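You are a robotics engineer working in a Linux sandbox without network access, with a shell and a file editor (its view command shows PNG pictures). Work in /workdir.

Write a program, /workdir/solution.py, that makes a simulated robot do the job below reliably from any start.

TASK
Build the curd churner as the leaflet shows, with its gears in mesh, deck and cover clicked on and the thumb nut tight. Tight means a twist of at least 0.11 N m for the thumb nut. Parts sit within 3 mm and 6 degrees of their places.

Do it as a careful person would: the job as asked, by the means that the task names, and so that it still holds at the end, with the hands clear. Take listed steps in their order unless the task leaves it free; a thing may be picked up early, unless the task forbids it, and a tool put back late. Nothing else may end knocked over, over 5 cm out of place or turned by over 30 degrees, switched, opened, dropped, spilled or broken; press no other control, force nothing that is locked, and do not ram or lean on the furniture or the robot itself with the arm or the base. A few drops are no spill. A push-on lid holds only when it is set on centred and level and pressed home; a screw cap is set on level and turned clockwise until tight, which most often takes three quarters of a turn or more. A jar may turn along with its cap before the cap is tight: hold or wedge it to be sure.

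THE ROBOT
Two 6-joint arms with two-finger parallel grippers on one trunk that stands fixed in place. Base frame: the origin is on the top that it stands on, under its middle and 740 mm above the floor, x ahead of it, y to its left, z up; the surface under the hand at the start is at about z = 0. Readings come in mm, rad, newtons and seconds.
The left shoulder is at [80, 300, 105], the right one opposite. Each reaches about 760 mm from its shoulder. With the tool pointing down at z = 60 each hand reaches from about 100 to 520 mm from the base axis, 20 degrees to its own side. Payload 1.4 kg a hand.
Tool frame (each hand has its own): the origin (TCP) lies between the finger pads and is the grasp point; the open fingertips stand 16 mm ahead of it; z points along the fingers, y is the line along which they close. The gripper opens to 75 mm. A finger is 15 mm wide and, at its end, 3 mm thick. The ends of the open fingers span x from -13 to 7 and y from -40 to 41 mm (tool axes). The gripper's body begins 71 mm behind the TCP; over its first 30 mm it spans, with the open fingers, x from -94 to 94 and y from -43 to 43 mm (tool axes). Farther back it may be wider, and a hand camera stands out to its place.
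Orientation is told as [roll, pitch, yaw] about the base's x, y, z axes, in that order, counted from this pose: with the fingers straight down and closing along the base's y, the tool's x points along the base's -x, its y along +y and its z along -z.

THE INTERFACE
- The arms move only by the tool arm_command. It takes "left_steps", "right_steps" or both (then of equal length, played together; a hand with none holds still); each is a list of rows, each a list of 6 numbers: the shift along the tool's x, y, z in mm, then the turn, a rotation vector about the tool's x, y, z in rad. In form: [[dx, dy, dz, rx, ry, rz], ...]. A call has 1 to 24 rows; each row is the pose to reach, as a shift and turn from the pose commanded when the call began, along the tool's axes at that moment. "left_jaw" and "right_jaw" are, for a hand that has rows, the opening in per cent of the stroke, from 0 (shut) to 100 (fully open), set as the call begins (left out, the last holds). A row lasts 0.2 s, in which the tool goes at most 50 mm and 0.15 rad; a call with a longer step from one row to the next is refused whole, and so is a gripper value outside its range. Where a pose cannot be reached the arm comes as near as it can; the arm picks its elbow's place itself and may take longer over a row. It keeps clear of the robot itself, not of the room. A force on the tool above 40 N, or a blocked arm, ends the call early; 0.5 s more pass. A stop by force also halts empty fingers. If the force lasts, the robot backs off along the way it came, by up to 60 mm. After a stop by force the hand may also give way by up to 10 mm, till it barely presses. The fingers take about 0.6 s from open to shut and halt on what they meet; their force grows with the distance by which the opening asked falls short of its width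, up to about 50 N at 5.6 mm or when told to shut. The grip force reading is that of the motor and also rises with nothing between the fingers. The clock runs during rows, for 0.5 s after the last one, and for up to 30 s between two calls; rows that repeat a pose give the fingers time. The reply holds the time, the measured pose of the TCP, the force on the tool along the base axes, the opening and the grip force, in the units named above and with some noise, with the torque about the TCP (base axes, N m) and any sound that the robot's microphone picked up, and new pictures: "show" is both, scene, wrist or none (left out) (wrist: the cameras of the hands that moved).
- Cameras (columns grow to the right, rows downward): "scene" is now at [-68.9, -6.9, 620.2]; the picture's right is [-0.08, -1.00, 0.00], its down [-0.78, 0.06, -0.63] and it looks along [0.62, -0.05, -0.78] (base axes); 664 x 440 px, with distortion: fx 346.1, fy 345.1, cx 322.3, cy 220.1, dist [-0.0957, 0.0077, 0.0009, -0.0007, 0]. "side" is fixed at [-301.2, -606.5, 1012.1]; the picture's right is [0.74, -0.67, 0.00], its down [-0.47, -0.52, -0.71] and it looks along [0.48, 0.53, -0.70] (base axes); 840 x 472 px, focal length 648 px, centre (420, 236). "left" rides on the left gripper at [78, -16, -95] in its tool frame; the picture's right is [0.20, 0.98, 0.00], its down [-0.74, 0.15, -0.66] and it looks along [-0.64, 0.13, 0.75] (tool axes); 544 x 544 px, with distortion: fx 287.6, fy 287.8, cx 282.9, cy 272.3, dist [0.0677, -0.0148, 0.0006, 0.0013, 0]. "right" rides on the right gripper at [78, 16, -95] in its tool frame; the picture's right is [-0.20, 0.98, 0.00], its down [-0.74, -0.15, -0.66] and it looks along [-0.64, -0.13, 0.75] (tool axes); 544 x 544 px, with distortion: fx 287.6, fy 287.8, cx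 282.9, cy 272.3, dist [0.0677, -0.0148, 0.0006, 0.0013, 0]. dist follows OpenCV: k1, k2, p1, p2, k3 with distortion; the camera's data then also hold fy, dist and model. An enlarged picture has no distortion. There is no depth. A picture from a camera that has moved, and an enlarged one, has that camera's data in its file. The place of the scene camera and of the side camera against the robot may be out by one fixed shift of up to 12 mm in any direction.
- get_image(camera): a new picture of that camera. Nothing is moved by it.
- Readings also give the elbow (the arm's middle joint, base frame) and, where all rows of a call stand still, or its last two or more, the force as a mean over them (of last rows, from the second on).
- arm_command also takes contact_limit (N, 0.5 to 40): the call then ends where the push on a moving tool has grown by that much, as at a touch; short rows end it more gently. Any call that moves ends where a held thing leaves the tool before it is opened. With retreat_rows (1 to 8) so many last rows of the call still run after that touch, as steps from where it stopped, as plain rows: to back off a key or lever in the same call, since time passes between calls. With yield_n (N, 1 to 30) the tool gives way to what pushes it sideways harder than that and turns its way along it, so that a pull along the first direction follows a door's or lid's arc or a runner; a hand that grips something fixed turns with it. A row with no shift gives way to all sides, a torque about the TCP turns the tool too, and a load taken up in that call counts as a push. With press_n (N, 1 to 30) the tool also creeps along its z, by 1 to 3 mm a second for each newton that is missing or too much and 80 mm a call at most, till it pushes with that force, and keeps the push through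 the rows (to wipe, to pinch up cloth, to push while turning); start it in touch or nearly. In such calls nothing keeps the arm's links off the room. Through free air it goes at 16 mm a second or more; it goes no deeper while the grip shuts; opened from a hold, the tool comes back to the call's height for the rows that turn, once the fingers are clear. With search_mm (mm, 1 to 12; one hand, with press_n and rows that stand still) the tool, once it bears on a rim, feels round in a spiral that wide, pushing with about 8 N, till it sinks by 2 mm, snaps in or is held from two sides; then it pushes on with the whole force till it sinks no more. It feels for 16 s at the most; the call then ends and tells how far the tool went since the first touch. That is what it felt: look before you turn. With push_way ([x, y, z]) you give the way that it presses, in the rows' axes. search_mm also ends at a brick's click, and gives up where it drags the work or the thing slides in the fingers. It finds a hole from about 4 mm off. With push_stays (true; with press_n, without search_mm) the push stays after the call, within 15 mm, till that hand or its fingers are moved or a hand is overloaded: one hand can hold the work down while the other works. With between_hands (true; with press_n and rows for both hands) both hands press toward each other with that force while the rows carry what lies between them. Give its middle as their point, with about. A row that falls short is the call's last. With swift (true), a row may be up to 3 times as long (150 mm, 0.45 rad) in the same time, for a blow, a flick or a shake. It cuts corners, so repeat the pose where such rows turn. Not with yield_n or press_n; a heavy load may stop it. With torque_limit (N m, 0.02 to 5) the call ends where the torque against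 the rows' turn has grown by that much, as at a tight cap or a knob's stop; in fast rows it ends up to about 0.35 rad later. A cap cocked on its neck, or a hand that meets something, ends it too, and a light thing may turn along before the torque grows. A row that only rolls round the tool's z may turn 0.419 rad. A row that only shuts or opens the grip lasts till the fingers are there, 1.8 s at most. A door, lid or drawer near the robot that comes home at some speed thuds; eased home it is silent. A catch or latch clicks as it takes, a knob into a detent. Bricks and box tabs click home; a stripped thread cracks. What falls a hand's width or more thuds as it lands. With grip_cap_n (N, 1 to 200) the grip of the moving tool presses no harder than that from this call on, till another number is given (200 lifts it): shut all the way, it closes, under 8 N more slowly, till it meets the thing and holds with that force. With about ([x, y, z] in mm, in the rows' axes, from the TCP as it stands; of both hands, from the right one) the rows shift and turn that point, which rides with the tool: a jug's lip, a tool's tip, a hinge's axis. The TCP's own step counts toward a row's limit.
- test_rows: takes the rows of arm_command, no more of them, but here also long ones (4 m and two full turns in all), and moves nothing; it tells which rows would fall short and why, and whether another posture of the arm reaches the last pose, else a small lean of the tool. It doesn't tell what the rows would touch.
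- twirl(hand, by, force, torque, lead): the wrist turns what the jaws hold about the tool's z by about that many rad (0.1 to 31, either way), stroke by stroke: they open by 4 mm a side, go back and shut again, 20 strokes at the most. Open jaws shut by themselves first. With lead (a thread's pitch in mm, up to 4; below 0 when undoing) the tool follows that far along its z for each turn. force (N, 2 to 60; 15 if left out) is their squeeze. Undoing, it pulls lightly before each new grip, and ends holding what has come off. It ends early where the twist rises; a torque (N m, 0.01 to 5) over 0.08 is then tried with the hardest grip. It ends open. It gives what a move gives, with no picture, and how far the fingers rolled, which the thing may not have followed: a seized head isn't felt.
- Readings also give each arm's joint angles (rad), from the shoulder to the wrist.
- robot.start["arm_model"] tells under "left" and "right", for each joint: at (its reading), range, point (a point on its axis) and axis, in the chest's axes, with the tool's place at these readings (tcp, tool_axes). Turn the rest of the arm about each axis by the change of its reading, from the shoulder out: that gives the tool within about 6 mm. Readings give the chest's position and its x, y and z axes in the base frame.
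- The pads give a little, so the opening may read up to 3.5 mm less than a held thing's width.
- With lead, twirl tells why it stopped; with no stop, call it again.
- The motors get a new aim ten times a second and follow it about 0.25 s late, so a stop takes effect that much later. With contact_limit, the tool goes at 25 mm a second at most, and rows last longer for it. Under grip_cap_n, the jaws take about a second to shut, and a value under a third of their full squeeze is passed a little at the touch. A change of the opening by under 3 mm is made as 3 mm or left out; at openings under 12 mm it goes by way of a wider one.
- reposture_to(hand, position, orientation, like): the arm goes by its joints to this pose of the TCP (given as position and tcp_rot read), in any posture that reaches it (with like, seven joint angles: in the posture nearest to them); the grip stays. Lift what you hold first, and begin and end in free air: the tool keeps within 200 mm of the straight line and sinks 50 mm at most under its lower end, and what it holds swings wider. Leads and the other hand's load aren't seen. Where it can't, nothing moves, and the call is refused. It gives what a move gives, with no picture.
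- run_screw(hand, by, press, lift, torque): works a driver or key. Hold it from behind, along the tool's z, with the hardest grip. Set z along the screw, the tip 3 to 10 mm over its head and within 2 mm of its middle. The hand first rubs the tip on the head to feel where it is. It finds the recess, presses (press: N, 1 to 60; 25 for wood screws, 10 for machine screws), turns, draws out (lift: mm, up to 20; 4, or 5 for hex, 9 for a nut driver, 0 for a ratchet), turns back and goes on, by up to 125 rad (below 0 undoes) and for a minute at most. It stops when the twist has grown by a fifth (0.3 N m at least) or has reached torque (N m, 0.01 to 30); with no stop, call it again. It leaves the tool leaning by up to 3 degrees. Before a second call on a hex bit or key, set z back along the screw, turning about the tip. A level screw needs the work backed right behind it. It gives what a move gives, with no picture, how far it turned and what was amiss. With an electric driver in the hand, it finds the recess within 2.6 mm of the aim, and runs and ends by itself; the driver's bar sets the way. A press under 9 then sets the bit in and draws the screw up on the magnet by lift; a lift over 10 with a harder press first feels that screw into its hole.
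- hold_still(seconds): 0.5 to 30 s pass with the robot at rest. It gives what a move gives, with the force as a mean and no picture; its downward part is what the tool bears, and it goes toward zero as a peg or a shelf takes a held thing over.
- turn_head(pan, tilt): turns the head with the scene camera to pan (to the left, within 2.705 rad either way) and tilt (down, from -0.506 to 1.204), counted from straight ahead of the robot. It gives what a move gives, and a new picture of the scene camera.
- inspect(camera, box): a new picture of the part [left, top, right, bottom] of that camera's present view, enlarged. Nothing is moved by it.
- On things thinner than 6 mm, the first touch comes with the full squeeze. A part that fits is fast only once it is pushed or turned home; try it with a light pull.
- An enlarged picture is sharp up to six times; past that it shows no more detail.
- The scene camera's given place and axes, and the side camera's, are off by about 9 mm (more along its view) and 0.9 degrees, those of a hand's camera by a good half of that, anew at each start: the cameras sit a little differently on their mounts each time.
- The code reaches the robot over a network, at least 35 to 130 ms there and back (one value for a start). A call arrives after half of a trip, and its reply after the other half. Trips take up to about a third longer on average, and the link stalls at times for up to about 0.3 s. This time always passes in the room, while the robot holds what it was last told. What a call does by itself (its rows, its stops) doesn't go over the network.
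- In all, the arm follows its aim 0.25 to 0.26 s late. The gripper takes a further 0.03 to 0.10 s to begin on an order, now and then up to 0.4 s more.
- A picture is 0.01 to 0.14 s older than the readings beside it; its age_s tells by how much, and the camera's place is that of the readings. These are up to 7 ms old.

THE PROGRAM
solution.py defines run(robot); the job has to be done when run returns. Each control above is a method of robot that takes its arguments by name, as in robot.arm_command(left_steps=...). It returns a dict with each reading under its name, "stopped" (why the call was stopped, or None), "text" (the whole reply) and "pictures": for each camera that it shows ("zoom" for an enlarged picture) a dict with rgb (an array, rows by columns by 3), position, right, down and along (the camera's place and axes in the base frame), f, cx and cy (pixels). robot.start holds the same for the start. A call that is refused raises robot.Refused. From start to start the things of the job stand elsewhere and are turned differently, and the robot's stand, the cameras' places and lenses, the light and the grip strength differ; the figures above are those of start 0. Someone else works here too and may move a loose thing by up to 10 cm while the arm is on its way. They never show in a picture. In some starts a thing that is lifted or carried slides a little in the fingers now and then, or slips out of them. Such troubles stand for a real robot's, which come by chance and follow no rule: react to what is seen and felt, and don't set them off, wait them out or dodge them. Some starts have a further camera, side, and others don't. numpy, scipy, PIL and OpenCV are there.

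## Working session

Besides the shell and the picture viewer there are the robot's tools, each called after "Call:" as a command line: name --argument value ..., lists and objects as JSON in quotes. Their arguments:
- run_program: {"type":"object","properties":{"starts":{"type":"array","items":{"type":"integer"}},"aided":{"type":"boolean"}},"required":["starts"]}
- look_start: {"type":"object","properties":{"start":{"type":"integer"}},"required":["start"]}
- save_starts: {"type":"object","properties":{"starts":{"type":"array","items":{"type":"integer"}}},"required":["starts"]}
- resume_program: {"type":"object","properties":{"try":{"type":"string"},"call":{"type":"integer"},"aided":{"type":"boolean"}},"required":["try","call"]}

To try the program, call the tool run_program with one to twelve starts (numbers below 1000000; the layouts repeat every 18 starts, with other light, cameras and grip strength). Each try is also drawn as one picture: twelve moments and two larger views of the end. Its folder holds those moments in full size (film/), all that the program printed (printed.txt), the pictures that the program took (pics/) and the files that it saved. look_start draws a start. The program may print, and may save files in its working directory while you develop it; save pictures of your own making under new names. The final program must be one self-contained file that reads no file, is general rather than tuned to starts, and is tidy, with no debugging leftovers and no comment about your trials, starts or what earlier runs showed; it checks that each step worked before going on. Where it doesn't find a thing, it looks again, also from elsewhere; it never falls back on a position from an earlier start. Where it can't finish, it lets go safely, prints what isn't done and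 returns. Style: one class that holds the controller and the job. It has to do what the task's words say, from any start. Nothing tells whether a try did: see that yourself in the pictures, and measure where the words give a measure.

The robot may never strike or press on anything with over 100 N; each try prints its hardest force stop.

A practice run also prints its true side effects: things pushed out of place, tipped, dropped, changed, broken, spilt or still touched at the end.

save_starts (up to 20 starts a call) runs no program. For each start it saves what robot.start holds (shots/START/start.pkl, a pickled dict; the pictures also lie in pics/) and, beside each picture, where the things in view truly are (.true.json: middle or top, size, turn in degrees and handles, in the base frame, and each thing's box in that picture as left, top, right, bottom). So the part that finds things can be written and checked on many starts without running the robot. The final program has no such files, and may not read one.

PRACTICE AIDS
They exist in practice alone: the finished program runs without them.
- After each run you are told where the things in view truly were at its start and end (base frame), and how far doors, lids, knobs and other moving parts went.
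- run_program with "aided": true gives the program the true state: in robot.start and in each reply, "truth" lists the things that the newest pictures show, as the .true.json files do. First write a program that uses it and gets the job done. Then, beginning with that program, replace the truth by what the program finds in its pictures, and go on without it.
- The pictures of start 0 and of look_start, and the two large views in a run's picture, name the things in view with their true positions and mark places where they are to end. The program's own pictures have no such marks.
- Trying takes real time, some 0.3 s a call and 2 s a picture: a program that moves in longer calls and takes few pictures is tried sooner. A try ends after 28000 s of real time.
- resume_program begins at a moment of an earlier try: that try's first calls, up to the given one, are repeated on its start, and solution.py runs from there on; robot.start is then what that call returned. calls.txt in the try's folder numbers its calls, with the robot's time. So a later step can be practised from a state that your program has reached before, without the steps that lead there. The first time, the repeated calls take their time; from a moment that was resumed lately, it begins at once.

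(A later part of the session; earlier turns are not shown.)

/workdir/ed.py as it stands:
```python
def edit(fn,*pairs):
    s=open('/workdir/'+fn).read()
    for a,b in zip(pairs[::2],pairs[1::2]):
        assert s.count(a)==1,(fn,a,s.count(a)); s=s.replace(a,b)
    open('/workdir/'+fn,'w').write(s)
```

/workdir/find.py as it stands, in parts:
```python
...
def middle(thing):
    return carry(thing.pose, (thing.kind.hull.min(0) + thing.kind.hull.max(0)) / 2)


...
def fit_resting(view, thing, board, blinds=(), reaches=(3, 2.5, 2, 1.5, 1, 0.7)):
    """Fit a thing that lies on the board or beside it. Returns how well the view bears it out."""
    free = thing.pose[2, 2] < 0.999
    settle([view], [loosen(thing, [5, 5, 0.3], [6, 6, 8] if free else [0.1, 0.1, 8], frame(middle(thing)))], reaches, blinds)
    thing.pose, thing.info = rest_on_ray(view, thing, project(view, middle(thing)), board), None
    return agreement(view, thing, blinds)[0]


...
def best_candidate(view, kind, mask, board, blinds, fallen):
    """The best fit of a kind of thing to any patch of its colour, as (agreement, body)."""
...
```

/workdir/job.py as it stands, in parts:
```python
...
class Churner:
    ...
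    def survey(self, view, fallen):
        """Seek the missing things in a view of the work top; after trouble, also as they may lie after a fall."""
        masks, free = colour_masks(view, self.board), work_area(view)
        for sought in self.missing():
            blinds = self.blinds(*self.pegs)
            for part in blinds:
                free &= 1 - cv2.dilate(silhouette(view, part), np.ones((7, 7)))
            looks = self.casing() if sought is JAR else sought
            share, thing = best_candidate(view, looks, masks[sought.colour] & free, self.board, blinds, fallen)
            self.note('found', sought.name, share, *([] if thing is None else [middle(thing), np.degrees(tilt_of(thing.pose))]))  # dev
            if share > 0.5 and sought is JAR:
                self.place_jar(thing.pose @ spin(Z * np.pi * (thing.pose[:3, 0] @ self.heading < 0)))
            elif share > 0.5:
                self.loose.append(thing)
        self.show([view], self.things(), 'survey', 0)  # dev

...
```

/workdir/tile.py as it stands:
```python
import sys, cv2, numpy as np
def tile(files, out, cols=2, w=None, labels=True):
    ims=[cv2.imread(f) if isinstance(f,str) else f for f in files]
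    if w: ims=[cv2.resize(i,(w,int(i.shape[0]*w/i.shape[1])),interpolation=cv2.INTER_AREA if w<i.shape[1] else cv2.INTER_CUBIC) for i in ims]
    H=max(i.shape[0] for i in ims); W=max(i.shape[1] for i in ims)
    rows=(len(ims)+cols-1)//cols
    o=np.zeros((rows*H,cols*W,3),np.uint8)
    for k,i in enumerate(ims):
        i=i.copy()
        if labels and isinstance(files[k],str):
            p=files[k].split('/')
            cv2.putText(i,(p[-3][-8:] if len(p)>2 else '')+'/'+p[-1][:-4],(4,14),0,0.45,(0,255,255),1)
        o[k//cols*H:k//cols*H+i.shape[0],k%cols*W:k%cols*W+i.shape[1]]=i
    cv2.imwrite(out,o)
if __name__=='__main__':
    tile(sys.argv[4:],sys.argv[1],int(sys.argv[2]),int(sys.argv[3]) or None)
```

```bash
cd /workdir; cat find.py; cat harness.py; cat t3.py
```

```text
from shapes import *


def body(kind, pose, info=None):
    """A thing in the picture; with an information matrix, fits may move it from this pose."""
    return Record(kind=kind, shape=kind.shape, pose=pose, guess=pose, info=info, rides=None)


def blind(shape, pose=np.eye(4)):
    """Something that only hides things."""
    return Record(shape=shape, pose=pose, info=None)


def loosen(thing, shift, angle, about=None):
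    """Let fits move a thing by about so many mm and degrees, along and about the axes of a given frame."""
    slopes = np.eye(6)
    if about is not None:
        slopes = np.kron(np.eye(2), about[:3, :3].T) @ lever(thing.pose[:3, 3], about[:3, 3])
    thing.guess, thing.info = thing.pose, slopes.T @ spread(shift, angle) @ slopes
    return thing


def levelled(pose, height):
    """The pose set upright at a height."""
    return frame([*pose[:2, 3], height], turn(Z * np.arctan2(pose[1, 0] - pose[0, 1], pose[0, 0] + pose[1, 1])))


def middle(thing):
    return carry(thing.pose, (thing.kind.hull.min(0) + thing.kind.hull.max(0)) / 2)


def ray(view, pixel):
    return unit(view.rig.pose[:3, :3] @ np.r_[(pixel - view.centre) / view.f, 1])


def at_height(view, pixel, height):
    eye, way = view.rig.pose[:3, 3], ray(view, pixel)
    return eye + way * (height - eye[2]) / way[2]


def stitched(pictures, focal):
    """One picture out of enlarged pictures of the same camera."""
    corners = np.array([(np.array([[0, 0], picture['rgb'].shape[1::-1]]) - [picture['cx'], picture['cy']])
                        * focal / picture['f'] for picture in pictures])
    low, high = corners[:, 0].min(0), corners[:, 1].max(0)
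    size = tuple((high - low).astype(int).tolist())
    total, weight = np.zeros((*size[::-1], 3), np.float32), np.zeros(size[::-1], np.float32)
    for picture, corner in zip(pictures, corners[:, 0]):
        scale = focal / picture['f']
        warp = np.c_[scale * np.eye(2), corner - low + (scale - 1) / 2]
        inside = np.pad(np.ones(np.array(picture['rgb'].shape[:2]) - 4, np.float32), 2)
        share = cv2.warpAffine(cv2.distanceTransform(inside.astype(np.uint8), cv2.DIST_C, 3) ** 2, warp, size)
        total += share[..., None] * cv2.warpAffine(picture['rgb'], warp, size, flags=cv2.INTER_CUBIC)
        weight += share
    return dict(pictures[0], rgb=total / np.maximum(weight, 1e-6)[..., None], f=focal, cx=-low[0], cy=-low[1])


def chroma(view):
    """How red and how yellow each pixel is."""
    tone = np.log(cv2.GaussianBlur(view.rgb.astype(np.float32), (0, 0), 1.0) + 16)
    return tone[..., :2] - tone[..., 1:]


def from_above(view, image, xs, ys):
    """An image of the view, sampled on a grid at the height of the board."""
    grid = np.stack(np.meshgrid(xs, ys, [BOARD_TOP], indexing='ij'), -1)[:, :, 0]
    return cv2.remap(image, (project(view, grid) - 0.5).astype(np.float32), None, cv2.INTER_LINEAR)


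def find_board(view):
    """The grey board on the wooden top, roughly."""
    cell, best = 4.0, (-np.inf,)
    xs, ys = np.arange(100, 640, cell), np.arange(-540, 640, cell)
    tint = from_above(view, chroma(view), xs, ys)
    grey = np.float32(tint[..., 1] < np.mean(np.percentile(tint[..., 1], [15, 85]))) - 0.5
    for yaw in np.radians(np.arange(-20, 21, 2)) - np.pi / 2:
        spots = np.stack(np.meshgrid(np.arange(-60, 61), np.arange(-115, 116), [0], indexing='ij'), -1)[:, :, 0]
        beyond = (np.abs(cell * spots @ turn(Z * yaw))[..., :2] - [380, 150]).max(-1)
        score = cv2.filter2D(grey, -1, np.float32((np.abs(beyond) < 20) * -np.sign(beyond)),
                             borderType=cv2.BORDER_CONSTANT)
        row, column = np.unravel_index(score.argmax(), score.shape)
        if score.max() > best[0]:
            best = (score.max(), frame([xs[row], ys[column], BOARD_TOP], turn(Z * yaw)))
    return best[1]


def work_area(view):
    """The pixels of a view that show the part of the top where the things of the job may lie."""
    pixels = np.stack(np.meshgrid(*map(np.arange, view.size)), -1)
    rays = np.dstack([(pixels - view.centre) / view.f, np.ones(pixels.shape[:2])]) @ view.rig.pose[:3, :3].T
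    x, y, height = view.rig.pose[:3, 3] - 10 * Z
    reach = height / np.maximum(-rays[..., 2], 1e-3)
    return np.uint8((np.abs(x + reach * rays[..., 0] - 300) < 245) & (np.abs(y + reach * rays[..., 1] - 50) < 520))


def colour_masks(view, board):
    """Where a view shows each of the parts' colours, judged against the grey of the board."""
    spots = project(view, carry(board.pose, [(x, y, 0) for x in range(-360, 361, 20) for y in range(-130, 131, 20)]))
    columns, rows = spots[((spots > 0) & (spots < view.size)).all(1)].astype(int).T
    tint = chroma(view)
    red, yellow = (tint - (np.median(tint[rows, columns], axis=0) if len(rows) else 0)).transpose(2, 0, 1)
    orange = (red - 0.6 * yellow > 0.14) & (red > 0.24)
    bright = cv2.morphologyEx(cv2.GaussianBlur(view.tone[..., 0], (0, 0), 1.5), cv2.MORPH_TOPHAT, np.ones((45, 45))) > 0.25
    masks = {'teal': red < -0.2, 'orange': orange, 'yellow': (yellow - 0.5 * red > 0.42) & ~orange,
             'white': (np.hypot(red - 0.07, yellow - 0.125) < 0.07) | bright & (np.hypot(red, yellow) < 0.15)}
    return {name: cv2.morphologyEx(np.uint8(mask), cv2.MORPH_OPEN, np.ones((3, 3))) for name, mask in masks.items()}


def ground(board, points, inset=2.0):
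    """The height of what lies under the points: the board, or the top that it lies on."""
    local = np.abs(carry(inverse(board.pose), points)[..., :2])
    return BOARD_TOP * (local < np.array([380, 150]) - inset).all(-1)


def rest_on_ray(view, thing, pixel, board):
    """Slide a thing along a line of sight till it rests on the board or beside it."""
    around = carry(thing.pose, thing.kind.hull) - middle(thing)
    heights = -around[:, 2].min() + np.linspace(BOARD_TOP, 0, 7)
    places = np.array([at_height(view, pixel, height) for height in heights])
    points = places[:, None] + around
    touching = (points[..., 2] - ground(board, points)).min(1) < 0.8
    return frame(places[touching.argmax()] - middle(thing)) @ thing.pose


def resting_turns(kind, place, board, fallen):
    """The ways that a thing of this kind may be turned as it lies near a place."""
    def around(count, period=360):
        return tipped(Z, *np.arange(count) * period / count)

    upright = around(*kind.looks)
    turns = upright + [axes @ lying for lying in [*kind.lying, *(kind.fallen if fallen else ())] for axes in around(36)]
    local = carry(inverse(board.pose), place)
    for axis, half in ((0, 380), (1, 150)):
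        if abs(abs(local[axis]) - half) < 1.5 * np.abs(kind.shape.points[:, :2]).max() + 5:
            edge = np.cross(Z, board.pose[:3, axis]) * np.sign(local[axis])
            turns += [tilt @ axes for tilt in tipped(edge, *kind.tilts) for axes in upright]
    return turns


def edge_maps(view, low, high, shrink):
    """For a window of a view, shrunk: how clearly each pixel is an edge in each of eight directions."""
    size = np.ceil((high - low) / shrink).astype(int)
    warp = np.c_[np.eye(2), -low].astype(float)
    window = cv2.warpAffine(view.tone, warp, tuple((size * shrink).tolist()), borderMode=cv2.BORDER_REPLICATE)
    window = cv2.GaussianBlur(cv2.resize(window, tuple(size.tolist()), interpolation=cv2.INTER_AREA), (0, 0), 0.5)
    by_x, by_y = cv2.Sobel(window, -1, 1, 0) / 8, cv2.Sobel(window, -1, 0, 1) / 8
    xx, yy, xy = (by_x ** 2).sum(2), (by_y ** 2).sum(2), (by_x * by_y).sum(2)
    angles = np.arange(8)[:, None, None] * np.pi / 4
    return np.float32((np.cos(angles) * (xx - yy) + np.sin(angles) * 2 * xy) / (xx + yy + 0.03 ** 2))


def match(view, things, reach, blinds=(), grain=1.4):
    """For each of some like guesses: how well its edges fit when shifted by up to so many mm, and that pixel shift."""
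    scale = view.f / np.linalg.norm(middle(things[0]) - view.rig.pose[:3, 3])
    shrink = max(1, int(round(grain * scale)))
    span = int(reach * scale / shrink) + 1
    wide = Record(**{**vars(view), 'centre': view.centre + span * shrink, 'size': view.size + 2 * span * shrink})
    edges = [edge_pixels(view, thing.pose, outline(wide, thing, blinds, 1.8 * shrink)) for thing in things]
    spots = np.concatenate([pixels for pixels, _ in edges] + [view.size[None] / 2] * (not len(edges[0][0])))
    low = spots.min(0).astype(int) - (span + 1) * shrink
    maps = edge_maps(view, low, spots.max(0) + (span + 2) * shrink, shrink)
    windows = np.lib.stride_tricks.sliding_window_view(maps, (2 * span + 1,) * 2, axis=(1, 2))
    results = []
    for pixels, normals in edges:
        column, row = ((pixels - low) / shrink).astype(int).T - span
        way = np.round(np.arctan2(normals[:, 1], normals[:, 0]) * 8 / np.pi).astype(int) % 8
        score = windows[way, row, column].sum(0) / (len(way) + 20)
        results.append((float(score.max()), (np.array(np.unravel_index(score.argmax(), score.shape))[::-1] - span) * shrink))
    return results


def matches(view, thing, poses, reach, blinds, grain=1.4):
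    """Some poses of a thing, each shifted across the line of sight to where it fits best; the best one first."""
    guesses, eye, shifted = [Record(**{**vars(thing), 'pose': pose}) for pose in poses], view.rig.pose[:3, 3], []
    for guess, (score, shift) in zip(guesses, match(view, guesses, reach, blinds, grain)):
        sight = ray(view, project(view, middle(guess)) + shift)
        shifted.append((score, spin(np.cross(unit(middle(guess) - eye), sight), eye) @ guess.pose))
    return [pose for _, pose in sorted(shifted, key=lambda entry: -entry[0])]


def place_camera(view, thing, seen, reaches, others=(), riders=()):
    """Fit a camera to a thing, from each of some poses that the thing seems to have. Returns the agreement.

    The riders are blinds that move with the camera."""
    rig, start, fits = view.rig, view.rig.pose, []
    for pose in seen:
        rig.pose = thing.pose @ inverse(pose) @ start
        blinds = [*others, *(blind(rider.shape, rig.pose @ inverse(start) @ rider.pose) for rider in riders)]
        settle([view], [thing], reaches, blinds)
        fits.append((agreement(view, thing, blinds)[0], rig.pose, rig.doubt))
    share, rig.pose, rig.doubt = max(fits, key=lambda fit: fit[0])
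    return share


def place_thing(view, thing, poses, reaches, blinds):
    """Fit a thing from each of some poses and keep the best fit. Returns the agreement."""
    fits = []
    for thing.pose in poses:
        settle([view], [thing], reaches, blinds)
        fits.append((agreement(view, thing, blinds)[0], thing.pose, thing.doubt))
    share, thing.pose, thing.doubt = max(fits, key=lambda fit: fit[0])
    return share


def support(views, thing, blinds):
    """How well some views together bear out a thing."""
    shares, counts = np.array([agreement(view, thing, blinds, 6) for view in views]).T
    return shares @ counts / (counts.sum() + 10)


def resolve_aliases(views, thing, reaches, blinds):
    """Of the poses that look almost alike, give a fitted thing the one that the views bear out best."""
    still = [Record(**{**vars(view), 'rig': rig_at(view.rig.pose)}) for view in views]
    fits = [(support(still, body(thing.kind, thing.pose @ alias), blinds), alias) for alias in [frame(), *thing.kind.aliases]]
    aliases = [alias for _, alias in sorted(fits, key=lambda fit: -fit[0])[:2]]
    rivals = [loosen(body(thing.kind, thing.pose @ alias), 1, 2) for alias in aliases]
    for rival in rivals:
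        settle(still, [rival], reaches, blinds)
    best = np.argmax([support(still, rival, blinds) for rival in rivals])
    slopes = lever(rivals[best].pose[:3, 3], thing.pose[:3, 3])
    thing.pose, thing.guess, thing.info = rivals[best].pose, thing.guess @ aliases[best], slopes.T @ thing.info @ slopes
    settle(views, [thing], reaches, blinds)


def fit_resting(view, thing, board, blinds=(), reaches=(3, 2.5, 2, 1.5, 1, 0.7)):
    """Fit a thing that lies on the board or beside it. Returns how well the view bears it out."""
    free = thing.pose[2, 2] < 0.999
    settle([view], [loosen(thing, [5, 5, 0.3], [6, 6, 8] if free else [0.1, 0.1, 8], frame(middle(thing)))], reaches, blinds)
    thing.pose, thing.info = rest_on_ray(view, thing, project(view, middle(thing)), board), None
    return agreement(view, thing, blinds)[0]


def silhouette(view, thing):
    mask, points = np.zeros(view.size[::-1], np.uint8), carry(thing.pose, thing.shape.points)
    ahead = carry(inverse(view.rig.pose), points)[thing.shape.faces, 2].min(1) > 15
    for corners in np.round(project(view, points)).astype(np.int32)[thing.shape.faces[ahead]]:
        cv2.fillConvexPoly(mask, corners, 1)
    return mask


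def best_candidate(view, kind, mask, board, blinds, fallen):
    """The best fit of a kind of thing to any patch of its colour, as (agreement, body)."""
    fits = [(0.0, None)]
    _, _, boxes, centres = cv2.connectedComponentsWithStats(cv2.dilate(mask, np.ones((5, 5))))
    for box, centre in zip(boxes[1:], centres[1:]):
        place = at_height(view, centre, 20)
        grain = np.linalg.norm(place - view.rig.pose[:3, 3]) / view.f
        if not kind.patch[0] < box[4] * grain ** 2 < kind.patch[1]:
            continue
        guesses = [body(kind, frame(axes=axes)) for axes in resting_turns(kind, place, board, fallen)]
        for guess in guesses:
            guess.pose = rest_on_ray(view, guess, centre, board)
            guess.pose = rest_on_ray(view, guess, centre + project(view, middle(guess))
                                     - project(view, carry(guess.pose, kind.mark)), board)
        size = np.ptp(kind.shape.points, axis=0).max()
        results = match(view, guesses, max(0.3 * size, (box[2:4].max() * grain - 0.6 * size) / 2), blinds)
        for index in np.argsort([-score for score, _ in results])[:6]:
            guess = guesses[index]
            guess.pose = rest_on_ray(view, guess, project(view, middle(guess)) + results[index][1], board)
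            fits.append((fit_resting(view, guess, board, blinds), guess))
    return max(fits, key=lambda fit: fit[0])
# dev harness: logging, overlays, state snapshots
import time,pickle,traceback
from job import *
from geo import draw
cv2.setNumThreads(1)
np.set_printoptions(precision=1,suppress=True,linewidth=200)
class Spy:
    def __init__(s,robot): s.rb=robot; s.start=robot.start; s.Refused=robot.Refused; s.n=0
    def __getattr__(s,name):
        f=getattr(s.rb,name)
        def g(**k):
            s.n+=1; return f(**k)
        return g
def fmt(a):
    if isinstance(a,(float,np.floating)): return '%.2f'%a
    if isinstance(a,(np.ndarray,list,tuple)) and np.asarray(a).dtype.kind in 'fiub': return '['+' '.join('%.1f'%x for x in np.ravel(a))+']'
    return str(a)
import shapes,glob,os
KINDS={k:v for k,v in vars(shapes).items() if isinstance(v,Record)}
RECORD=False; QUOTA=3
class P(pickle.Pickler):
    def persistent_id(s,o):
        if isinstance(o,Spy): return 'robot'
        if isinstance(o,Record):
            for k,v in KINDS.items():
                if v is o: return k
class Dev(Churner):
    def snap(s):
        d=dict(vars(s)); d['lenses']={k:dict(v,rgb=np.zeros((*v['rgb'].shape[:2],0),np.uint8)) for k,v in s.lenses.items()}; d['reply']={k:v for k,v in s.reply.items() if k!='pictures'}
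        P(open('state%04d.pkl'%s.robot.n,'wb')).dump(d); s.note('SNAP')
    def record(s,arms,views,thing,parts,held,blinds):
        pk=lambda v:Record(png=cv2.imencode('.png',np.asarray(v.rgb).astype(np.uint8))[1],f=v.f,centre=v.centre,pose=v.rig.pose)
        nm=lambda b:(b.kind.name if hasattr(b,'kind') else b.shape,b.pose)
        if RECORD: P(open('r%03d.pkl'%(s.k+1),'wb')).dump(Record(arms=[Record(**{**vars(a),'held':None}) for a in arms],views=[pk(v) for v in views],thing=thing and nm(thing),parts=[nm(p) for p in parts],held=[nm(p) for p in held],blinds=[nm(b) for b in blinds]))
    def truth(s,name):
        r=s.robot.get_image(camera='scene'); return ' '.join('%s %d,%d,%d y%d t%d'%(name,*t['centre'],t['yaw'],t['tilt']) for t in r.get('truth',[]) if name in t['name'])
    k=0
    def quota(s,step):
        step.n=getattr(step,'n',0)+1
        if step.n>=QUOTA: raise RuntimeError('quota')
    def note(s,*a): open('log.txt','a').write('#%d t%.0f '%(s.robot.n,s.reply['t'])+' '.join(fmt(x) for x in a)+'\n')
    def show(s,views,bodies,tag,info,blinds=()):
        s.k+=1; o=[]; ims=[]
        for v in views:
            v.rgb=np.asarray(v.rgb).astype(np.uint8); o.append(','.join('%.0f/%d'%tuple(np.array(agreement(v,b,blinds))*[100,1]) for b in bodies)); im=draw(v,bodies,blinds,sp=5)
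            ims.append(np.pad(im,((0,max(0,544-im.shape[0])),(0,0),(0,0)))[:544])
        cv2.imwrite('o%03d_%s.jpg'%(s.k,tag),np.hstack(ims),[1,92]); s.note('o%03d'%s.k,tag,bodies[0].kind.name,*o,info)
def go(robot,body=lambda s:s.build(),run=None,call=None):
    spy=Spy(robot); t=time.time()
    if run is None: s=Dev(spy)
    else:
        u=pickle.Unpickler(open(glob.glob('/workdir/runs/%s*/state%04d.pkl'%(run,call))[0],'rb')); u.persistent_load=lambda k:spy if k=='robot' else KINDS[k]
        s=Dev.__new__(Dev); vars(s).update(u.load()); spy.n=call
    try: body(s)
    except Exception: s.note(traceback.format_exc()[-700:]); print(traceback.format_exc()[-150:])
    print('calls',s.robot.n,'real %.0f'%(time.time()-t))
def renew(s):
    old=s.steps; s.steps=[Record(**{**vars(n),'part':o.part}) for n,o in zip(leaflet(),s.steps)]
    for t in s.things(): t.shape=t.kind.shape
def stray(s,deg=10):
    step=s.step_of(CRANK); arm=min(s.arms,key=lambda a:a.watching); s.check_seat(arm,step); s.note('crank0',np.degrees(yaw_of(step.seat)))
    grips=grips_of(step.part,True); grips.costs[grips.pinches[:,0]==0]=np.inf
    goal=frame(step.place,turn(Z*np.radians(deg)))
    plan=s.best_carry(step.part,grips,s.jar.pose@goal[None],np.zeros(1),20,None); arm=plan.arm
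    s.watch(s.other(arm)); s.travel(arm,above(plan.tool,step.part),plan.width+16); s.check_seat(arm,step)
    s.glide(arm,step.part.pose@plan.grip); s.jaws(arm,0); step.seat=goal
    s.glide(arm,s.jar.pose@goal@plan.grip,1.5,free=False); s.release(arm,step.part,plan.width+8)
    step.seat=frame(step.place); s.place_jar(s.jar.pose)
def strayed(s):
    s.point_crank=lambda:(stray(s),Churner.point_crank(s)); s.snap0=s.snap
    def snap():
        a,b,c=(vars(s).pop(k) for k in('point_crank','snap0','snap')); s.snap(); s.point_crank,s.snap0,s.snap=a,b,c
    s.snap=snap; s.build()
# offline survey on the 18 layouts; saves the found poses in lay.pkl
import sys,time,pickle
from harness import *
from fake import *
from tile import tile
NM={'jar':'churner jar','deck':'gear deck','cover':'gear cover','crank':'churner crank','beater':'churner beater'}
class Off(Dev):
    def note(s,*a):
        if a[0]=='found': s.sc.append('%s %.0f'%(a[1][:3],100*a[2]))
    def show(s,*a): pass
    def take(s,r): s.reply=r
fallen=len(sys.argv)>1 and sys.argv[1]=='f'
out={}
for k in ([int(a) for a in sys.argv[1+fallen:]] or range(18)):
    F=Fake(k); F.Refused=ZeroDivisionError; s=Off(F); s.sc=[]
    for arm in s.arms:
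        arm.opening=75; arm.joints=joints_for(arm,pointing([-20,600*arm.side,230],1.83*arm.side,0.45))
    t0=time.time(); v=s.get_bearings(); t1=time.time(); T=truth(k)
    bt=[t for t in T if 'board' in t['name']][0]; W=frame([*bt['centre'][:2],9],turn(Z*np.radians(bt['yaw'])))@inverse(s.board.pose)
    s.survey(v,fallen); o=[]
    for b in [s.jar]+s.loose:
        c=carry(W,middle(b)); t=min([t for t in T if t['name']==NM.get(b.kind.name,b.kind.name)],key=lambda t:np.linalg.norm(t['centre']-c))
        e=np.linalg.norm(c-t['centre']); tl=np.degrees(tilt_of(b.pose))
        if e>3 or abs(tl-t['tilt'])>4: o.append('<%s e%.0f t%.0f/%.0f>'%(b.kind.name,e,tl,t['tilt']))
    print(k,'%.0f+%.0fs'%(t1-t0,time.time()-t1),' '.join(s.sc),[m.name for m in s.missing()],*o,flush=True)
    out[k]=(s.board.pose,[(b.kind.name,b.pose) for b in [s.jar]+s.loose])
if len(out)==18 and not fallen: pickle.dump(out,open('lay.pkl','wb'))
```

```bash
cd /workdir; cat ed.py; python - <<'E'
from ed import edit
edit('find.py','''def best_candidate(view, kind, mask, board, blinds, fallen):
    """The best fit of a kind of thing to any patch of its colour, as (agreement, body)."""
''','''def best_candidate(view, kind, mask, board, known, blinds, fallen):
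    """The best fit of a kind of thing to any patch of its colour, apart from the known things: (agreement, body)."""
''','''            fits.append((fit_resting(view, guess, board, blinds), guess))
''','''            share = fit_resting(view, guess, board, blinds)
            if all(np.linalg.norm(middle(guess) - middle(thing)) > 14 for thing in known):
                fits.append((share, guess))
''')
edit('job.py','''            share, thing = best_candidate(view, looks, masks[sought.colour] & free, self.board, blinds, fallen)
''','''            mask = masks[sought.colour] & free
            share, thing = best_candidate(view, looks, mask, self.board, self.loose, blinds, fallen)
''')
E
(python t3.py 5 8 9 0 1 2 3 4 6 > t3a.txt 2>&1 &) ; python t3.py 7 10 11 12 13 14 15 16 17 > t3b.txt 2>&1; sleep 10; cat t3a.txt t3b.txt
```

```text
def edit(fn,*pairs):
    s=open('/workdir/'+fn).read()
    for a,b in zip(pairs[::2],pairs[1::2]):
        assert s.count(a)==1,(fn,a,s.count(a)); s=s.replace(a,b)
    open('/workdir/'+fn,'w').write(s)
5 4+11s dec 81 jar 78 big 79 cra 83 cov 60 thu 84 sma 82 sma 82 bea 75 bea 73 []
8 4+11s dec 86 jar 78 big 83 cra 91 cov 63 thu 71 sma 82 sma 82 bea 82 bea 75 []
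9 4+11s dec 79 jar 79 big 81 cra 88 cov 69 thu 76 sma 87 sma 80 bea 78 bea 77 []
0 4+13s dec 73 jar 77 big 80 cra 82 cov 62 thu 74 sma 83 sma 74 bea 72 bea 71 []
1 3+8s dec 78 jar 80 big 85 cra 87 cov 60 thu 79 sma 84 sma 74 bea 79 bea 74 []
2 3+9s dec 80 jar 80 big 77 cra 83 cov 67 thu 77 sma 83 sma 79 bea 76 bea 69 []
7 4+13s dec 83 jar 74 big 84 cra 85 cov 63 thu 83 sma 88 sma 81 bea 72 bea 69 []
10 3+10s dec 75 jar 79 big 78 cra 82 cov 62 thu 81 sma 82 sma 78 bea 81 bea 72 []
11 4+9s dec 81 jar 79 big 80 cra 88 cov 65 thu 77 sma 87 sma 82 bea 79 bea 76 []
12 4+13s dec 80 jar 79 big 78 cra 75 cov 61 thu 75 sma 84 sma 83 bea 78 bea 77 []
Traceback (most recent call last):
  File "/workdir/t3.py", line 22, in <module>
    c=carry(W,middle(b)); t=min([t for t in T if t['name']==NM.get(b.kind.name,b.kind.name)],key=lambda t:np.linalg.norm(t['centre']-c))
              ~~~~~~^^^
  File "/workdir/find.py", line 29, in middle
    return carry(thing.pose, (thing.kind.hull.min(0) + thing.kind.hull.max(0)) / 2)
                 ^^^^^^^^^^
AttributeError: 'NoneType' object has no attribute 'pose'
```

```bash
cd /workdir; cat shapes.py; cat plan.py
```

```text
from kin import *

BOARD_TOP = 9.0
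PINS = [(-20.2, 18.0), (-20.2, -18.0)]
POST = (14.0, 0.0)
PEGS = [(-205.1, -85.2), (-130.2, -85.2)]
TIP = 15.4
FINGER = np.array([(-55, 7, -66, 3, 23), (-43.3, 6.97, -56.3, 2.52, 20.14), (-27, 6.9, -42.3, 1.64, 13.33),
                   (-12.2, 6.68, -28.9, 0.73, 7.3), (-3.3, 6.39, -21, 0.18, 5.89), (3.6, 6.44, -15.3, 0, 4.62),
                   (13.9, 6.32, -6, 0, 2.87), (15.3, 6.04, -4.2, 0, 2.41)])


def slab(x0, x1, half, heights):
    return [np.array([[x1, half, z], [x0, half, z], [x0, -half, z], [x1, -half, z]], float) for z in heights]


def square(profile):
    return lathe([(half * 2 ** 0.5, z) for half, z in profile], n=4, phase=np.pi / 4)


def block(half, low, high, corner=None, at=(0, 0), wall=0.0):
    """An upright prism that the hands keep clear of; a round one unless a corner radius is given."""
    half = np.ones(2) * half
    return [*at, *half, half.min() if corner is None else corner, low, high, wall]


def kind(name, shape, blocks, **traits):
    """What is known of a kind of thing. Angles are in degrees.

    colour, patch, mark: its colour, how large a patch of it may look (mm2), and the middle of that patch;
    looks: in how many turns it is sought standing, and after what turn it looks the same;
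    tilts, lying, fallen: how it may lean on the board's edge, how it may lie, and how else after a fall;
    aliases: poses that are easily mistaken for its own; drop: from what tilt it rights itself when let go;
    grips, rough: where it may be held, as x, width, lowest and highest z; the rough ones only to turn it over."""
    usual = dict(name=name, shape=shape, blocks=np.array(blocks), hull=shape.points, tilts=(), lying=(), fallen=(),
                 aliases=(), drop=0, grips=(), rough=())
    return Record(**{**usual, **traits})


def tipped(axis, *angles):
    return [turn(axis * np.radians(angle)) for angle in angles]


def beater_blades():
    side = np.array([(2, 4.6), (13, 4.6), (15.1, 5.5), (16, 7.6), (16, 28.2), (15.6, 29.2), (14.7, 30.1), (2, 36.3)])
    faces = [np.c_[side[:, 0], np.full(len(side), y), side[:, 1]] for y in (1, -1)]
    return [[face @ turn(Z * quarter * np.pi / 2).T for face in faces] for quarter in range(4)]


def obstacle(*blocks):
    return Record(blocks=np.array(blocks), shape=None)


BOARD = kind('board', mesh([slab(-380, 380, 150, (-BOARD_TOP, 0))]),
             [block((380, 150), -50, 0, 0), block(2000, -50, -BOARD_TOP, 0)])
PEG = kind('peg', mesh([lathe([(3, 0), (3, 14)], n=16)]), [block(3, 0, 14)])
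BACKDROP = obstacle(block((400, 50), 0, 350, 0, (0, 50)))
STOCK = obstacle(*(block(200, -BOARD_TOP, 90, 0, (600 * side, 370)) for side in (1, -1)))
UNKNOWN = obstacle(block((380, 180), 0, 135, 0))
JAR = kind('jar',
           mesh([[rounded(53.5, 49.4, 23.3, z) for z in (0, 6.2)]]
                + [lathe([(2.9, 8), (2.9, 19.9), (1.8, 21.5)], n=16, at=pin) for pin in PINS],
                [[rounded(49.9, 45.8, 19.7, 6.25)], [rounded(51, 47, 21, 70.2)], [rounded(48.6, 44.6, 18.6, 70.2)]]),
           [block((53.5, 49.4), 0, 8, 23), block((51, 47), 0, 70, 21, wall=2.4)],
           colour='teal', patch=(600, 4e4), mark=(0, 0, 6), looks=(48, 360))
BEATER = kind('beater',
              mesh([lathe([(7.55, 0), (7.55, 17.6), (5, 18.6)], n=24), lathe([(4.1, 18.6), (4.1, 67)], n=24),
                    square([(2.85, 67), (2.85, 81.5), (1.36, 84)]), *beater_blades()]),
              [block(7.55, 0, 18), block((16, 1), 4.6, 33), block((1, 16), 4.6, 33), block(4.1, 0, 84)],
              colour='white', patch=(130, 3000), mark=(0, 0, 28), looks=(6, 90), grips=[(0, 8.2, 42, 67)],
              rough=[(0, 8.2, 56, 68), (0, 24.5, 8, 28)],
              lying=[turn(Y * np.pi / 2) @ roll for roll in tipped(Z, 0, 45)])
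DECK = kind('deck',
            mesh([[rounded(53.9 - inset, 49.9 - inset, 23.8 - inset, z)
                   for inset, z in ((0, 0), (0, 30.15), (2.8, 30.15), (2.8, 10.5))],
                  lathe([(3.9, 10.5), (3.9, 56), (2.95, 56.8), (2.95, 66)], n=24, at=POST),
                  *([ring(4.3, 10.5, at=pin)] for pin in PINS)]),
            [block((54, 50), 0, 10.6, 24), block((54, 50), 0, 30.3, 24, wall=2.7), block(4, 0, 66.5, at=POST)],
            colour='teal', patch=(3000, 4e4), mark=(0, 0, 15), looks=(48, 360), grips=[(POST[0], 7.9, 30, 57)],
            drop=45)
SMALL_GEAR = kind('small gear',
                  mesh([[teeth(12, [(9.8, 1.58), (12, 1.4), (14, 0.54)], z) for z in (0, 8)],
                        lathe([(7.5, 8), (7.5, 17)]), square([(3.05, 17)])]),
                  [block(14, 0, 8), block(7.5, 0, 17)], colour='yellow', patch=(80, 2200),
                  mark=(0, 0, 8), looks=(9, 90), tilts=(20, 36), grips=[(0, 15, 9, 17)],
                  rough=[(0, 27.5, 0, 8)], fallen=tipped(Y, 90, 126, 180), drop=45,
                  aliases=[frame(axes=axes) for axes in tipped(Z, -30, 30)])
BIG_GEAR = kind('big gear',
                mesh([[teeth(26, [(23.8, 1.59), (26, 1.39), (28, 0.53)], z) for z in (0, 8)],
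                      lathe([(8.9, 8), (8.9, 34.45)]), lathe([(7.7, 34.45), (7.7, 45.2)], n=6, phase=np.pi / 6),
                      [ring(4.15, 45.2)]]),
                [block(28, 0, 8), block(9, 0, 45.3)], colour='orange', patch=(700, 6000),
                mark=(0, 0, 10), looks=(10, 1800 / 26), tilts=(11, 19), grips=[(0, 18, 16, 34)],
                rough=[(0, 55.5, 0, 8)], fallen=tipped(Y, 119, 180), drop=45,
                aliases=[spin(Z * teeth * np.pi / 13) for teeth in range(-6, 7) if teeth])
COVER = kind('cover',
             mesh([lathe([(14.5, 7.6), (14.5, 18), (9.55, 18), (9.55, 7.6)], at=POST)],
                  [[rounded(54.2, 50.2, 24.1, z) for z in (4.4, 7.6)]]),
             [block((54, 50), 0, 7.6, 24), block(14.5, 0, 18, at=POST)], colour='teal', patch=(400, 4e4),
             hull=np.r_[rounded(51, 47, 21, 0), rounded(54, 50, 24, 7.6), ring(14.5, 18, at=POST)],
             mark=(*POST, 14), looks=(48, 360), grips=[(POST[0], 29, 8.8, 18)], drop=45)
CRANK = kind('crank',
             mesh([lathe([(12, 0), (12, 10.8)]), [ring(7.94, 10.8, 6, phase=np.pi / 6)], slab(10, 48, 5.9, (0, 5.8)),
                   lathe([(9, 0), (9, 6.9), (6.4, 9.3), (6.6, 11.3), (9.3, 15.4), (9.3, 26.2), (8.3, 28.1),
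                          (5.9, 28.9)], at=(52.1, 0))]),
             [block(12, 0, 10.8), block((26, 6), 0, 5.8, 0, (26, 0)), block(9.3, 0, 29, at=(52.1, 0))],
             colour='orange', patch=(150, 1400), mark=(52.1, 0, 16), looks=(48, 360), tilts=(12,),
             lying=tipped(X, 90, -90), fallen=[turn(X * np.pi) @ turn(Y * 0.31)],
             grips=[(0, 24, 1.5, 10.8), (52.1, 18.6, 13, 27)], drop=30)
NUT = kind('thumb nut', mesh([lathe([(13, 0), (13, 12.6), (11, 14.6)]), [ring(4.3, 0)[::-1]]]), [block(13, 0, 14.6)],
           colour='teal', patch=(250, 1600), mark=(0, 0, 8), looks=(1, 0), tilts=(20, 36),
           lying=tipped(Y, 90), aliases=[spin(X * np.pi, Z * 7.3)], grips=[(0, 26, 3, 13)], drop=45)


def fingers(opening, rows=FINGER[1:]):
    """The two fingers in the tool's frame."""
    rings = [np.array([[near, opening / 2 + inner, z], [near, opening / 2 + outer, z],
                       [far, opening / 2 + outer, z], [far, opening / 2 + inner, z]])
             for z, near, far, inner, outer in rows]
    return mesh([rings, [(corners * [1, -1, 1])[::-1] for corners in rings]], crease=-2)


def tube(start, end, radius):
    """A round rod between two points."""
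    along = unit(end - start)
    across = unit(np.cross(along, X if abs(along[0]) < 0.9 else Y))
    pose = frame(start, np.c_[across, np.cross(along, across), along])
    return [carry(pose, points) for points in lathe([(radius, 0), (radius, np.linalg.norm(end - start))], n=10)]


HOUSING = mesh([slab(-94, 15, 48, (-90, -54)), tube(np.array([-44, 0, -200.0]), np.array([-44, 0, -90.0]), 42)])
BRACKET = mesh([slab(0, 60, 22, (-135, -100)), slab(58, 98, 36, (-120, -76))])


def limbs(arm):
    """An arm's links, roughly, in the base frame."""
    tool, points, _ = chain(arm, arm.joints)
    stations = [points[0] * [1, 1, 0], points[0] + 75 * Z, *points[1:4], carry(tool, arm.wrist)]
    return mesh([tube(start - 25 * unit(end - start), end + 25 * unit(end - start), 48)
                 for start, end in zip(stations, stations[1:])])
from find import *

DOWN = np.diag([-1.0, 1.0, -1.0])
FINE_LEANS = np.radians([-40, -30, -20, -10, 0, 5, 10, 15, 20, 25, 32, 40])


def pointing(place, yaw=0.0, lean=0.0):
    """A tool pose with the fingers down, leaning away from the camera's side, then turned about the vertical."""
    return frame(place, turn(Z * yaw) @ turn(-Y * lean) @ DOWN)


def raised(pose, height):
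    return frame(Z * height) @ pose


def tilt_of(pose):
    return np.arccos(np.clip(pose[2, 2], -1, 1))


def yaw_of(pose):
    return np.arctan2(pose[1, 0] - pose[0, 1], pose[0, 0] + pose[1, 1])


def wrapped(angle, period=2 * np.pi):
    return (angle + period / 2) % period - period / 2


def eased(arm, tool):
    """The same place of the tool, leaning outward as far as the wrist's pitch needs."""
    across = unit(np.cross(tool[:3, 3] - arm.points[0], Z))
    for _ in range(6):
        pitch = readings_for(arm, tool, arm.joints)[3]
        excess = 0.1 if np.isnan(pitch) else pitch - (arm.limits[1, 3] - 0.09)
        if excess < 0.005:
            break
        tool = spin(0.7 * excess * across, tool[:3, 3]) @ tool
    return tool


def finger_balls(opening):
    """Balls (x, y, z, radius) that fill the fingers, in the tool's frame."""
    balls = []
    for z in (14.2, 9, 3, -4, -12, -22, -34, -47):
        near, far, inner, outer = (np.interp(z, FINGER[:, 0], column) for column in FINGER[:, 1:].T)
        radius = (outer - inner) / 2
        balls += [(x, side * (opening / 2 + inner + radius), z, radius)
                  for x in np.linspace(far + radius, near - radius, 4) for side in (1, -1)]
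    return np.array(balls)


def hand_balls(arm, opening):
    balls = [(x, y, -72, 24) for x in (-76, -40, -4) for y in (-28, 0, 28)]
    balls += [(-44, 0, -120, 50), (-44, 0, -180, 50), (35, 0, -115, 30), (*arm.mount[:3, 3] + [4, 0, -4], 30)]
    return np.r_[balls, finger_balls(opening)]


def gaps(points, things):
    """How far each point is from the nearest of the things."""
    least = np.full(points.shape[:-1], 200.0)
    for thing in things:
        x, y, z = np.moveaxis(carry(inverse(thing.pose), points), -1, 0)
        for at_x, at_y, half_x, half_y, corner, low, high, wall in thing.kind.blocks:
            along, across = np.abs(x - at_x) - half_x + corner, np.abs(y - at_y) - half_y + corner
            flat = np.hypot(np.maximum(along, 0), np.maximum(across, 0)) + np.minimum(np.maximum(along, across), 0)
            flat = np.abs(flat - corner + wall / 2) - wall / 2 if wall else flat - corner
            tall = np.maximum(low - z, z - high)
            gap = np.hypot(np.maximum(flat, 0), np.maximum(tall, 0)) + np.minimum(np.maximum(flat, tall), 0)
            least = np.minimum(least, gap)
    return least


def clearance(tools, balls, things):
    """For each pose of the tool, the least gap between its balls and the things."""
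    centres = balls[:, :3] @ tools[:, :3, :3].transpose(0, 2, 1) + tools[:, None, :3, 3]
    return (gaps(centres, things) - balls[:, 3]).min(1)


def skin(kind):
    """Points all over the surface of a kind of thing."""
    low, high = kind.hull.min(0), kind.hull.max(0)
    points = np.stack(np.meshgrid(*map(np.linspace, low, high, ((high - low) // 8).astype(int) + 2)), -1).reshape(-1, 3)
    return points[np.abs(gaps(points, [body(kind, frame())]) + 1) < 5]


def self_gap(arm, joints, opening, load=np.zeros((0, 3))):
    """For each set of joint angles, how far the hand and its load stay outside the room that the robot keeps free
    around its trunk, the feet of its arms and their upper links."""
    balls = np.array([(1, opening / 2 + 1.5, 6, -8), (-28, opening / 2, -27, 5), (-77, 44, -60, 5), (-11, 42, -57, 8),
                      (-90, 17, -113, 6), (-39, 18, -113, 18), (19, 8, -108, 0)])
    balls = np.r_[balls, balls * [1, -1, 1, 1], [[*arm.mount[:3, 3] * [1, 1.25, 1] + [2, 0, -25], 0]],
                  np.c_[load, np.full(len(load), -20)]]
    tools, points, _ = chain(arm, joints)
    centres = balls[:, :3] @ tools[:, :3, :3].transpose(0, 2, 1) + tools[:, None, :3, 3]
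    own, other = arm.points[0] * [1, 1, 0], arm.points[0] * [1, -1, 0]
    rods = [(points[1][:, None], points[2][:, None], 62), (other + 105 * Z, other + 370 * Z, 66),
            (np.array([21, 0, 24]), np.array([-77, 0, 300]), 42), (0 * Z, Z, 82)]
    for foot in (own, other):
        rods += [(foot + [3, -78, 37], foot + [3, 78, 37], 51), (foot, foot + 150 * Z, 53)]
    least = np.inf
    for start, end, radius in rods:
        way, away = end - start, centres - start
        along = np.clip((away * way).sum(-1) / (way * way).sum(-1), 0, 1)
        least = np.minimum(least, np.linalg.norm(away - along[..., None] * way, axis=-1) - radius)
    return (least - balls[:, 3]).min(1)


def aloft(arm, tool, height, opening, room):
    """The tool raised to a height, and moved aside as far as it needs to have so much room from the robot."""
    tool = raised(tool, max(0, height - tool[2, 3]))
    for distance in range(0, 161, 20):
        tools = np.array([eased(arm, frame(shift) @ tool) for shift in ring(distance, 0, 8 if distance else 1)])
        rooms = np.nan_to_num(self_gap(arm, readings_for(arm, tools, arm.joints), opening), nan=-1)
        if rooms.max() > room:
            return tools[rooms.argmax()]
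    return tool


def grips_of(thing, fine):
    """The ways to hold a thing from above: the tool's poses in its frame, the width and the point held, and a cost.

    The fine ones are those with which it can be put into its seat."""
    rows, level = [], np.arctan2(thing.pose[2, 1], thing.pose[2, 0])
    for rank, (x, width, low, high) in enumerate([*thing.kind.grips, *(() if fine else thing.kind.rough)]):
        for lean in FINE_LEANS if fine else np.radians(np.arange(-180, 180, 6)):
            dip, half, along = 5.5 * abs(np.sin(lean)), min(high - low, 22) / 2, np.cos(lean)
            for depth in {np.clip((half - dip) / max(abs(along), 0.5), 3, most) for most in (11, 6)} if fine else (3, 7):
                height = max(high - half, low + dip + depth * along) if along > -0.5 else high - half
                pinch = np.array([x, 0, min(height, high - 1)])
                cost = 2 * rank + 0.1 * (half - depth) + 1.5 * fine * lean ** 2
                for yaw in level + np.arange(24) * np.pi / 12:
                    pose = pointing(pinch, yaw, lean) @ frame(Z * (depth - TIP))
                    slope, down = thing.pose[2, :3] @ pose[:3, 1:3]
                    if down < -0.45 and abs(slope) < (0.5 if fine else 0.1):
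                        rows.append((pose, width, pinch, cost + 3 * (1 + down) + 5 * slope ** 2))
    poses, widths, pinches, costs = (np.array([row[column] for row in rows]) for column in range(4))
    poses = poses.reshape(-1, 4, 4)
    for width in np.unique(widths):
        pinching = clearance(poses, finger_balls(width + 1), [body(thing.kind, frame())]) < 0
        costs[pinching & (widths == width)] = np.inf
    return Record(poses=poses, widths=widths, pinches=pinches, costs=costs)


def resting_poses(thing, spot, lean):
    """Poses of a thing tipped to a lean from the upright, turned in all ways, that touch the board at a spot."""
    tilt, hull, poses = tilt_of(thing.pose), thing.kind.hull, []
    headings = [thing.pose[:3, 2] * [1, 1, 0] + 1e-6 * X] if tilt < 2.9 else [X, Y, -X, -Y]
    for heading in headings:
        axes = turn(unit(np.cross(Z, heading)) * (lean - tilt)) @ thing.pose[:3, :3]
        points = hull @ axes.T
        foot = np.r_[(points.min(0) + points.max(0))[:2] / 2, points[:, 2].min()]
        poses += [frame(spot, yaw) @ frame(-foot, axes) for yaw in tipped(Z, *range(0, 360, 20))]
    return np.array(poses)


def strain(arm, tools):
    """A cost for how near these poses bring the arm to its limits; infinite where it can't take them."""
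    joints = readings_for(arm, tools, arm.joints)
    room = np.minimum(joints - arm.limits[0], arm.limits[1] - joints)
    reach = np.linalg.norm(tools[..., :2, 3] - arm.points[0, :2], axis=-1)
    cost = (25 * (np.maximum(0.25 - room, 0) ** 2).sum(-1) + 0.1 * joints[..., 5] ** 2 + 0.5 * np.cos(joints[..., 4]) ** 2
            + (np.maximum(reach - 330, 0) / 130) ** 2 + (np.maximum(200 - reach, 0) / 70) ** 2)
    return np.where((room > 0.1).all(-1), cost, np.inf)


def burden(arm, tools, openings, things, close, so_far):
    """Add to some costs the strain of these poses and their nearness to the robot and to things; the close things
    may be nearer."""
    cost = so_far + strain(arm, tools)
    for opening in np.unique(openings):
        chosen, balls = np.flatnonzero(np.isfinite(cost) & (openings == opening)), hand_balls(arm, opening)
        gap = 3 * clearance(tools[chosen], balls, close) + 3
        gap[gap > 2] = np.minimum(gap[gap > 2], clearance(tools[chosen[gap > 2]], balls, things))
        cost[chosen] += np.where(gap > 2, 12 / np.clip(gap, 1, 15), np.inf)
        chosen = chosen[gap > 2]
        gap = np.minimum(*(self_gap(arm, readings_for(arm, raised(tools[chosen], height), arm.joints), opening)
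                           for height in (0, 35)))
        cost[chosen] += np.where(gap > 0, 0.04 * np.maximum(25 - gap, 0) ** 2, np.inf)
    return cost


def above(tool, thing):
    """The tool raised till its fingertips are well clear of a thing."""
    top = carry(thing.pose, thing.kind.hull)[:, 2].max()
    return raised(tool, max(20, top + 16 - carry(tool, fingers(40).points)[:, 2].min()))
```

```bash
cd /workdir; sleep 30; cat t3a.txt; cat fake.py; sed -i 's/for b in \[s.jar\]+s.loose:/for b in [s.jar]*bool(s.jar)+s.loose:/; s/out\[k\]=(s.board.pose,\[(b.kind.name,b.pose) for b in \[s.jar\]+s.loose\])/out[k]=(s.board.pose,[(b.kind.name,b.pose) for b in [s.jar]*bool(s.jar)+s.loose]); pickle.dump(out[k],open("lay%d.pkl"%k,"wb"))/' t3.py; python t3.py 13 14 15 16 17
```

```text
5 4+11s dec 81 jar 78 big 79 cra 83 cov 60 thu 84 sma 82 sma 82 bea 75 bea 73 []
8 4+11s dec 86 jar 78 big 83 cra 91 cov 63 thu 71 sma 82 sma 82 bea 82 bea 75 []
9 4+11s dec 79 jar 79 big 81 cra 88 cov 69 thu 76 sma 87 sma 80 bea 78 bea 77 []
0 4+13s dec 73 jar 77 big 80 cra 82 cov 62 thu 74 sma 83 sma 74 bea 72 bea 71 []
1 3+8s dec 78 jar 80 big 85 cra 87 cov 60 thu 79 sma 84 sma 74 bea 79 bea 74 []
2 3+9s dec 80 jar 80 big 77 cra 83 cov 67 thu 77 sma 83 sma 79 bea 76 bea 69 []
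3 3+9s dec 80 jar 79 big 83 cra 88 cov 60 thu 80 sma 82 sma 79 bea 79 bea 74 []
4 4+13s dec 82 jar 77 big 80 cra 87 cov 60 thu 78 sma 83 sma 82 bea 73 bea 71 []
6 3+9s dec 81 jar 76 big 85 cra 89 cov 60 thu 80 sma 81 sma 79 bea 80 bea 78 []
# dev: offline robot that replays the survey tiles of starts 18..35
import glob,pickle,json,os,cv2,numpy as np
def lay(k): return glob.glob('/workdir/runs/01[01]_start%d'%(k+18))[0]
def truth(k):
    T={}
    for f in glob.glob('/workdir/shots/%d/pics/*.true.json'%k):
        d=json.load(open(f)); d=d if isinstance(d,list) else d.get('things',d)
        for t in d: T[t['name'],tuple(t['centre'])]=t
    return list(T.values())
class Fake:
    def __init__(s,k):
        d=lay(k); s.start=pickle.load(open(d+'/start.pkl','rb')); L=[pickle.load(open(f,'rb')) for f in sorted(glob.glob(d+'/k*.pkl'))]
        s.own={(x['cam'],x['tag']):x for x in L if x['cam']!='scene'}; s.full=[x for x in L if x['tag']=='full'][0]; s.wide=[x['p'] for x in L if x['tag']=='wide'][0]; s.tiles=[x['p'] for x in L if x['tag']=='tile']; s.n=0
    def turn_head(s,**k): return dict(s.full['r'],pictures={'scene':s.full['p']})
    def inspect(s,camera,box):
        s.n+=1; p=s.full['p']; K=np.array([[p['f'],0,p['cx']],[0,p['fy'],p['cy']],[0,0,1]])
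        c=cv2.undistortPoints(np.array([[[box[0],box[1]]],[[box[2],box[3]]],[[box[0],box[3]]],[[box[2],box[1]]]],float),K,p['dist'])[:,0]; lo,hi=c.min(0),c.max(0)
        f=min(664/(hi-lo)[0],441/(hi-lo)[1]); cx,cy=np.array([332,220.5])-f*(lo+hi)/2; out=np.zeros((441,664,3),np.uint8)
        for t in [s.wide]+s.tiles:
            a=f/t['f']; ox,oy=cx-a*t['cx'],cy-a*t['cy']
            if ox>664 or oy>441 or ox+a*664<0 or oy+a*441<0: continue
            im=t['rgb'] if a>.8 else cv2.GaussianBlur(t['rgb'],(0,0),.35/a)
            Mx=np.array([[a,0,ox+(a-1)/2],[0,a,oy+(a-1)/2]]); m=cv2.warpAffine(np.full(im.shape[:2],255,np.uint8),Mx,(664,441))==255
            out[m]=cv2.warpAffine(im,Mx,(664,441),flags=cv2.INTER_CUBIC,borderMode=cv2.BORDER_REPLICATE)[m]
        return {'pictures':{'zoom':dict(s.tiles[0],rgb=out,f=f,cx=cx,cy=cy)}}
13 4+16s dec 30 jar 41 big 47 cra 52 cov 43 thu 66 sma 64 sma 61 bea 53 bea 53 ['deck', 'jar', 'big gear', 'cover'] <crank e10 t7/0> <thumb nut e145 t89/0> <small gear e32 t26/28> <small gear e36 t0/0> <beater e7 t0/0> <beater e30 t0/0>
14 3+9s dec 82 jar 81 big 84 cra 91 cov 66 thu 83 sma 82 sma 74 bea 77 bea 77 []
15 4+11s dec 86 jar 77 big 81 cra 95 cov 63 thu 74 sma 85 sma 82 bea 80 bea 74 []
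16 3+7s dec 82 jar 80 big 80 cra 83 cov 64 thu 74 sma 84 sma 82 bea 78 bea 77 []
17 4+14s dec 85 jar 74 big 82 cra 85 cov 62 thu 82 sma 86 sma 81 bea 78 bea 77 []
```

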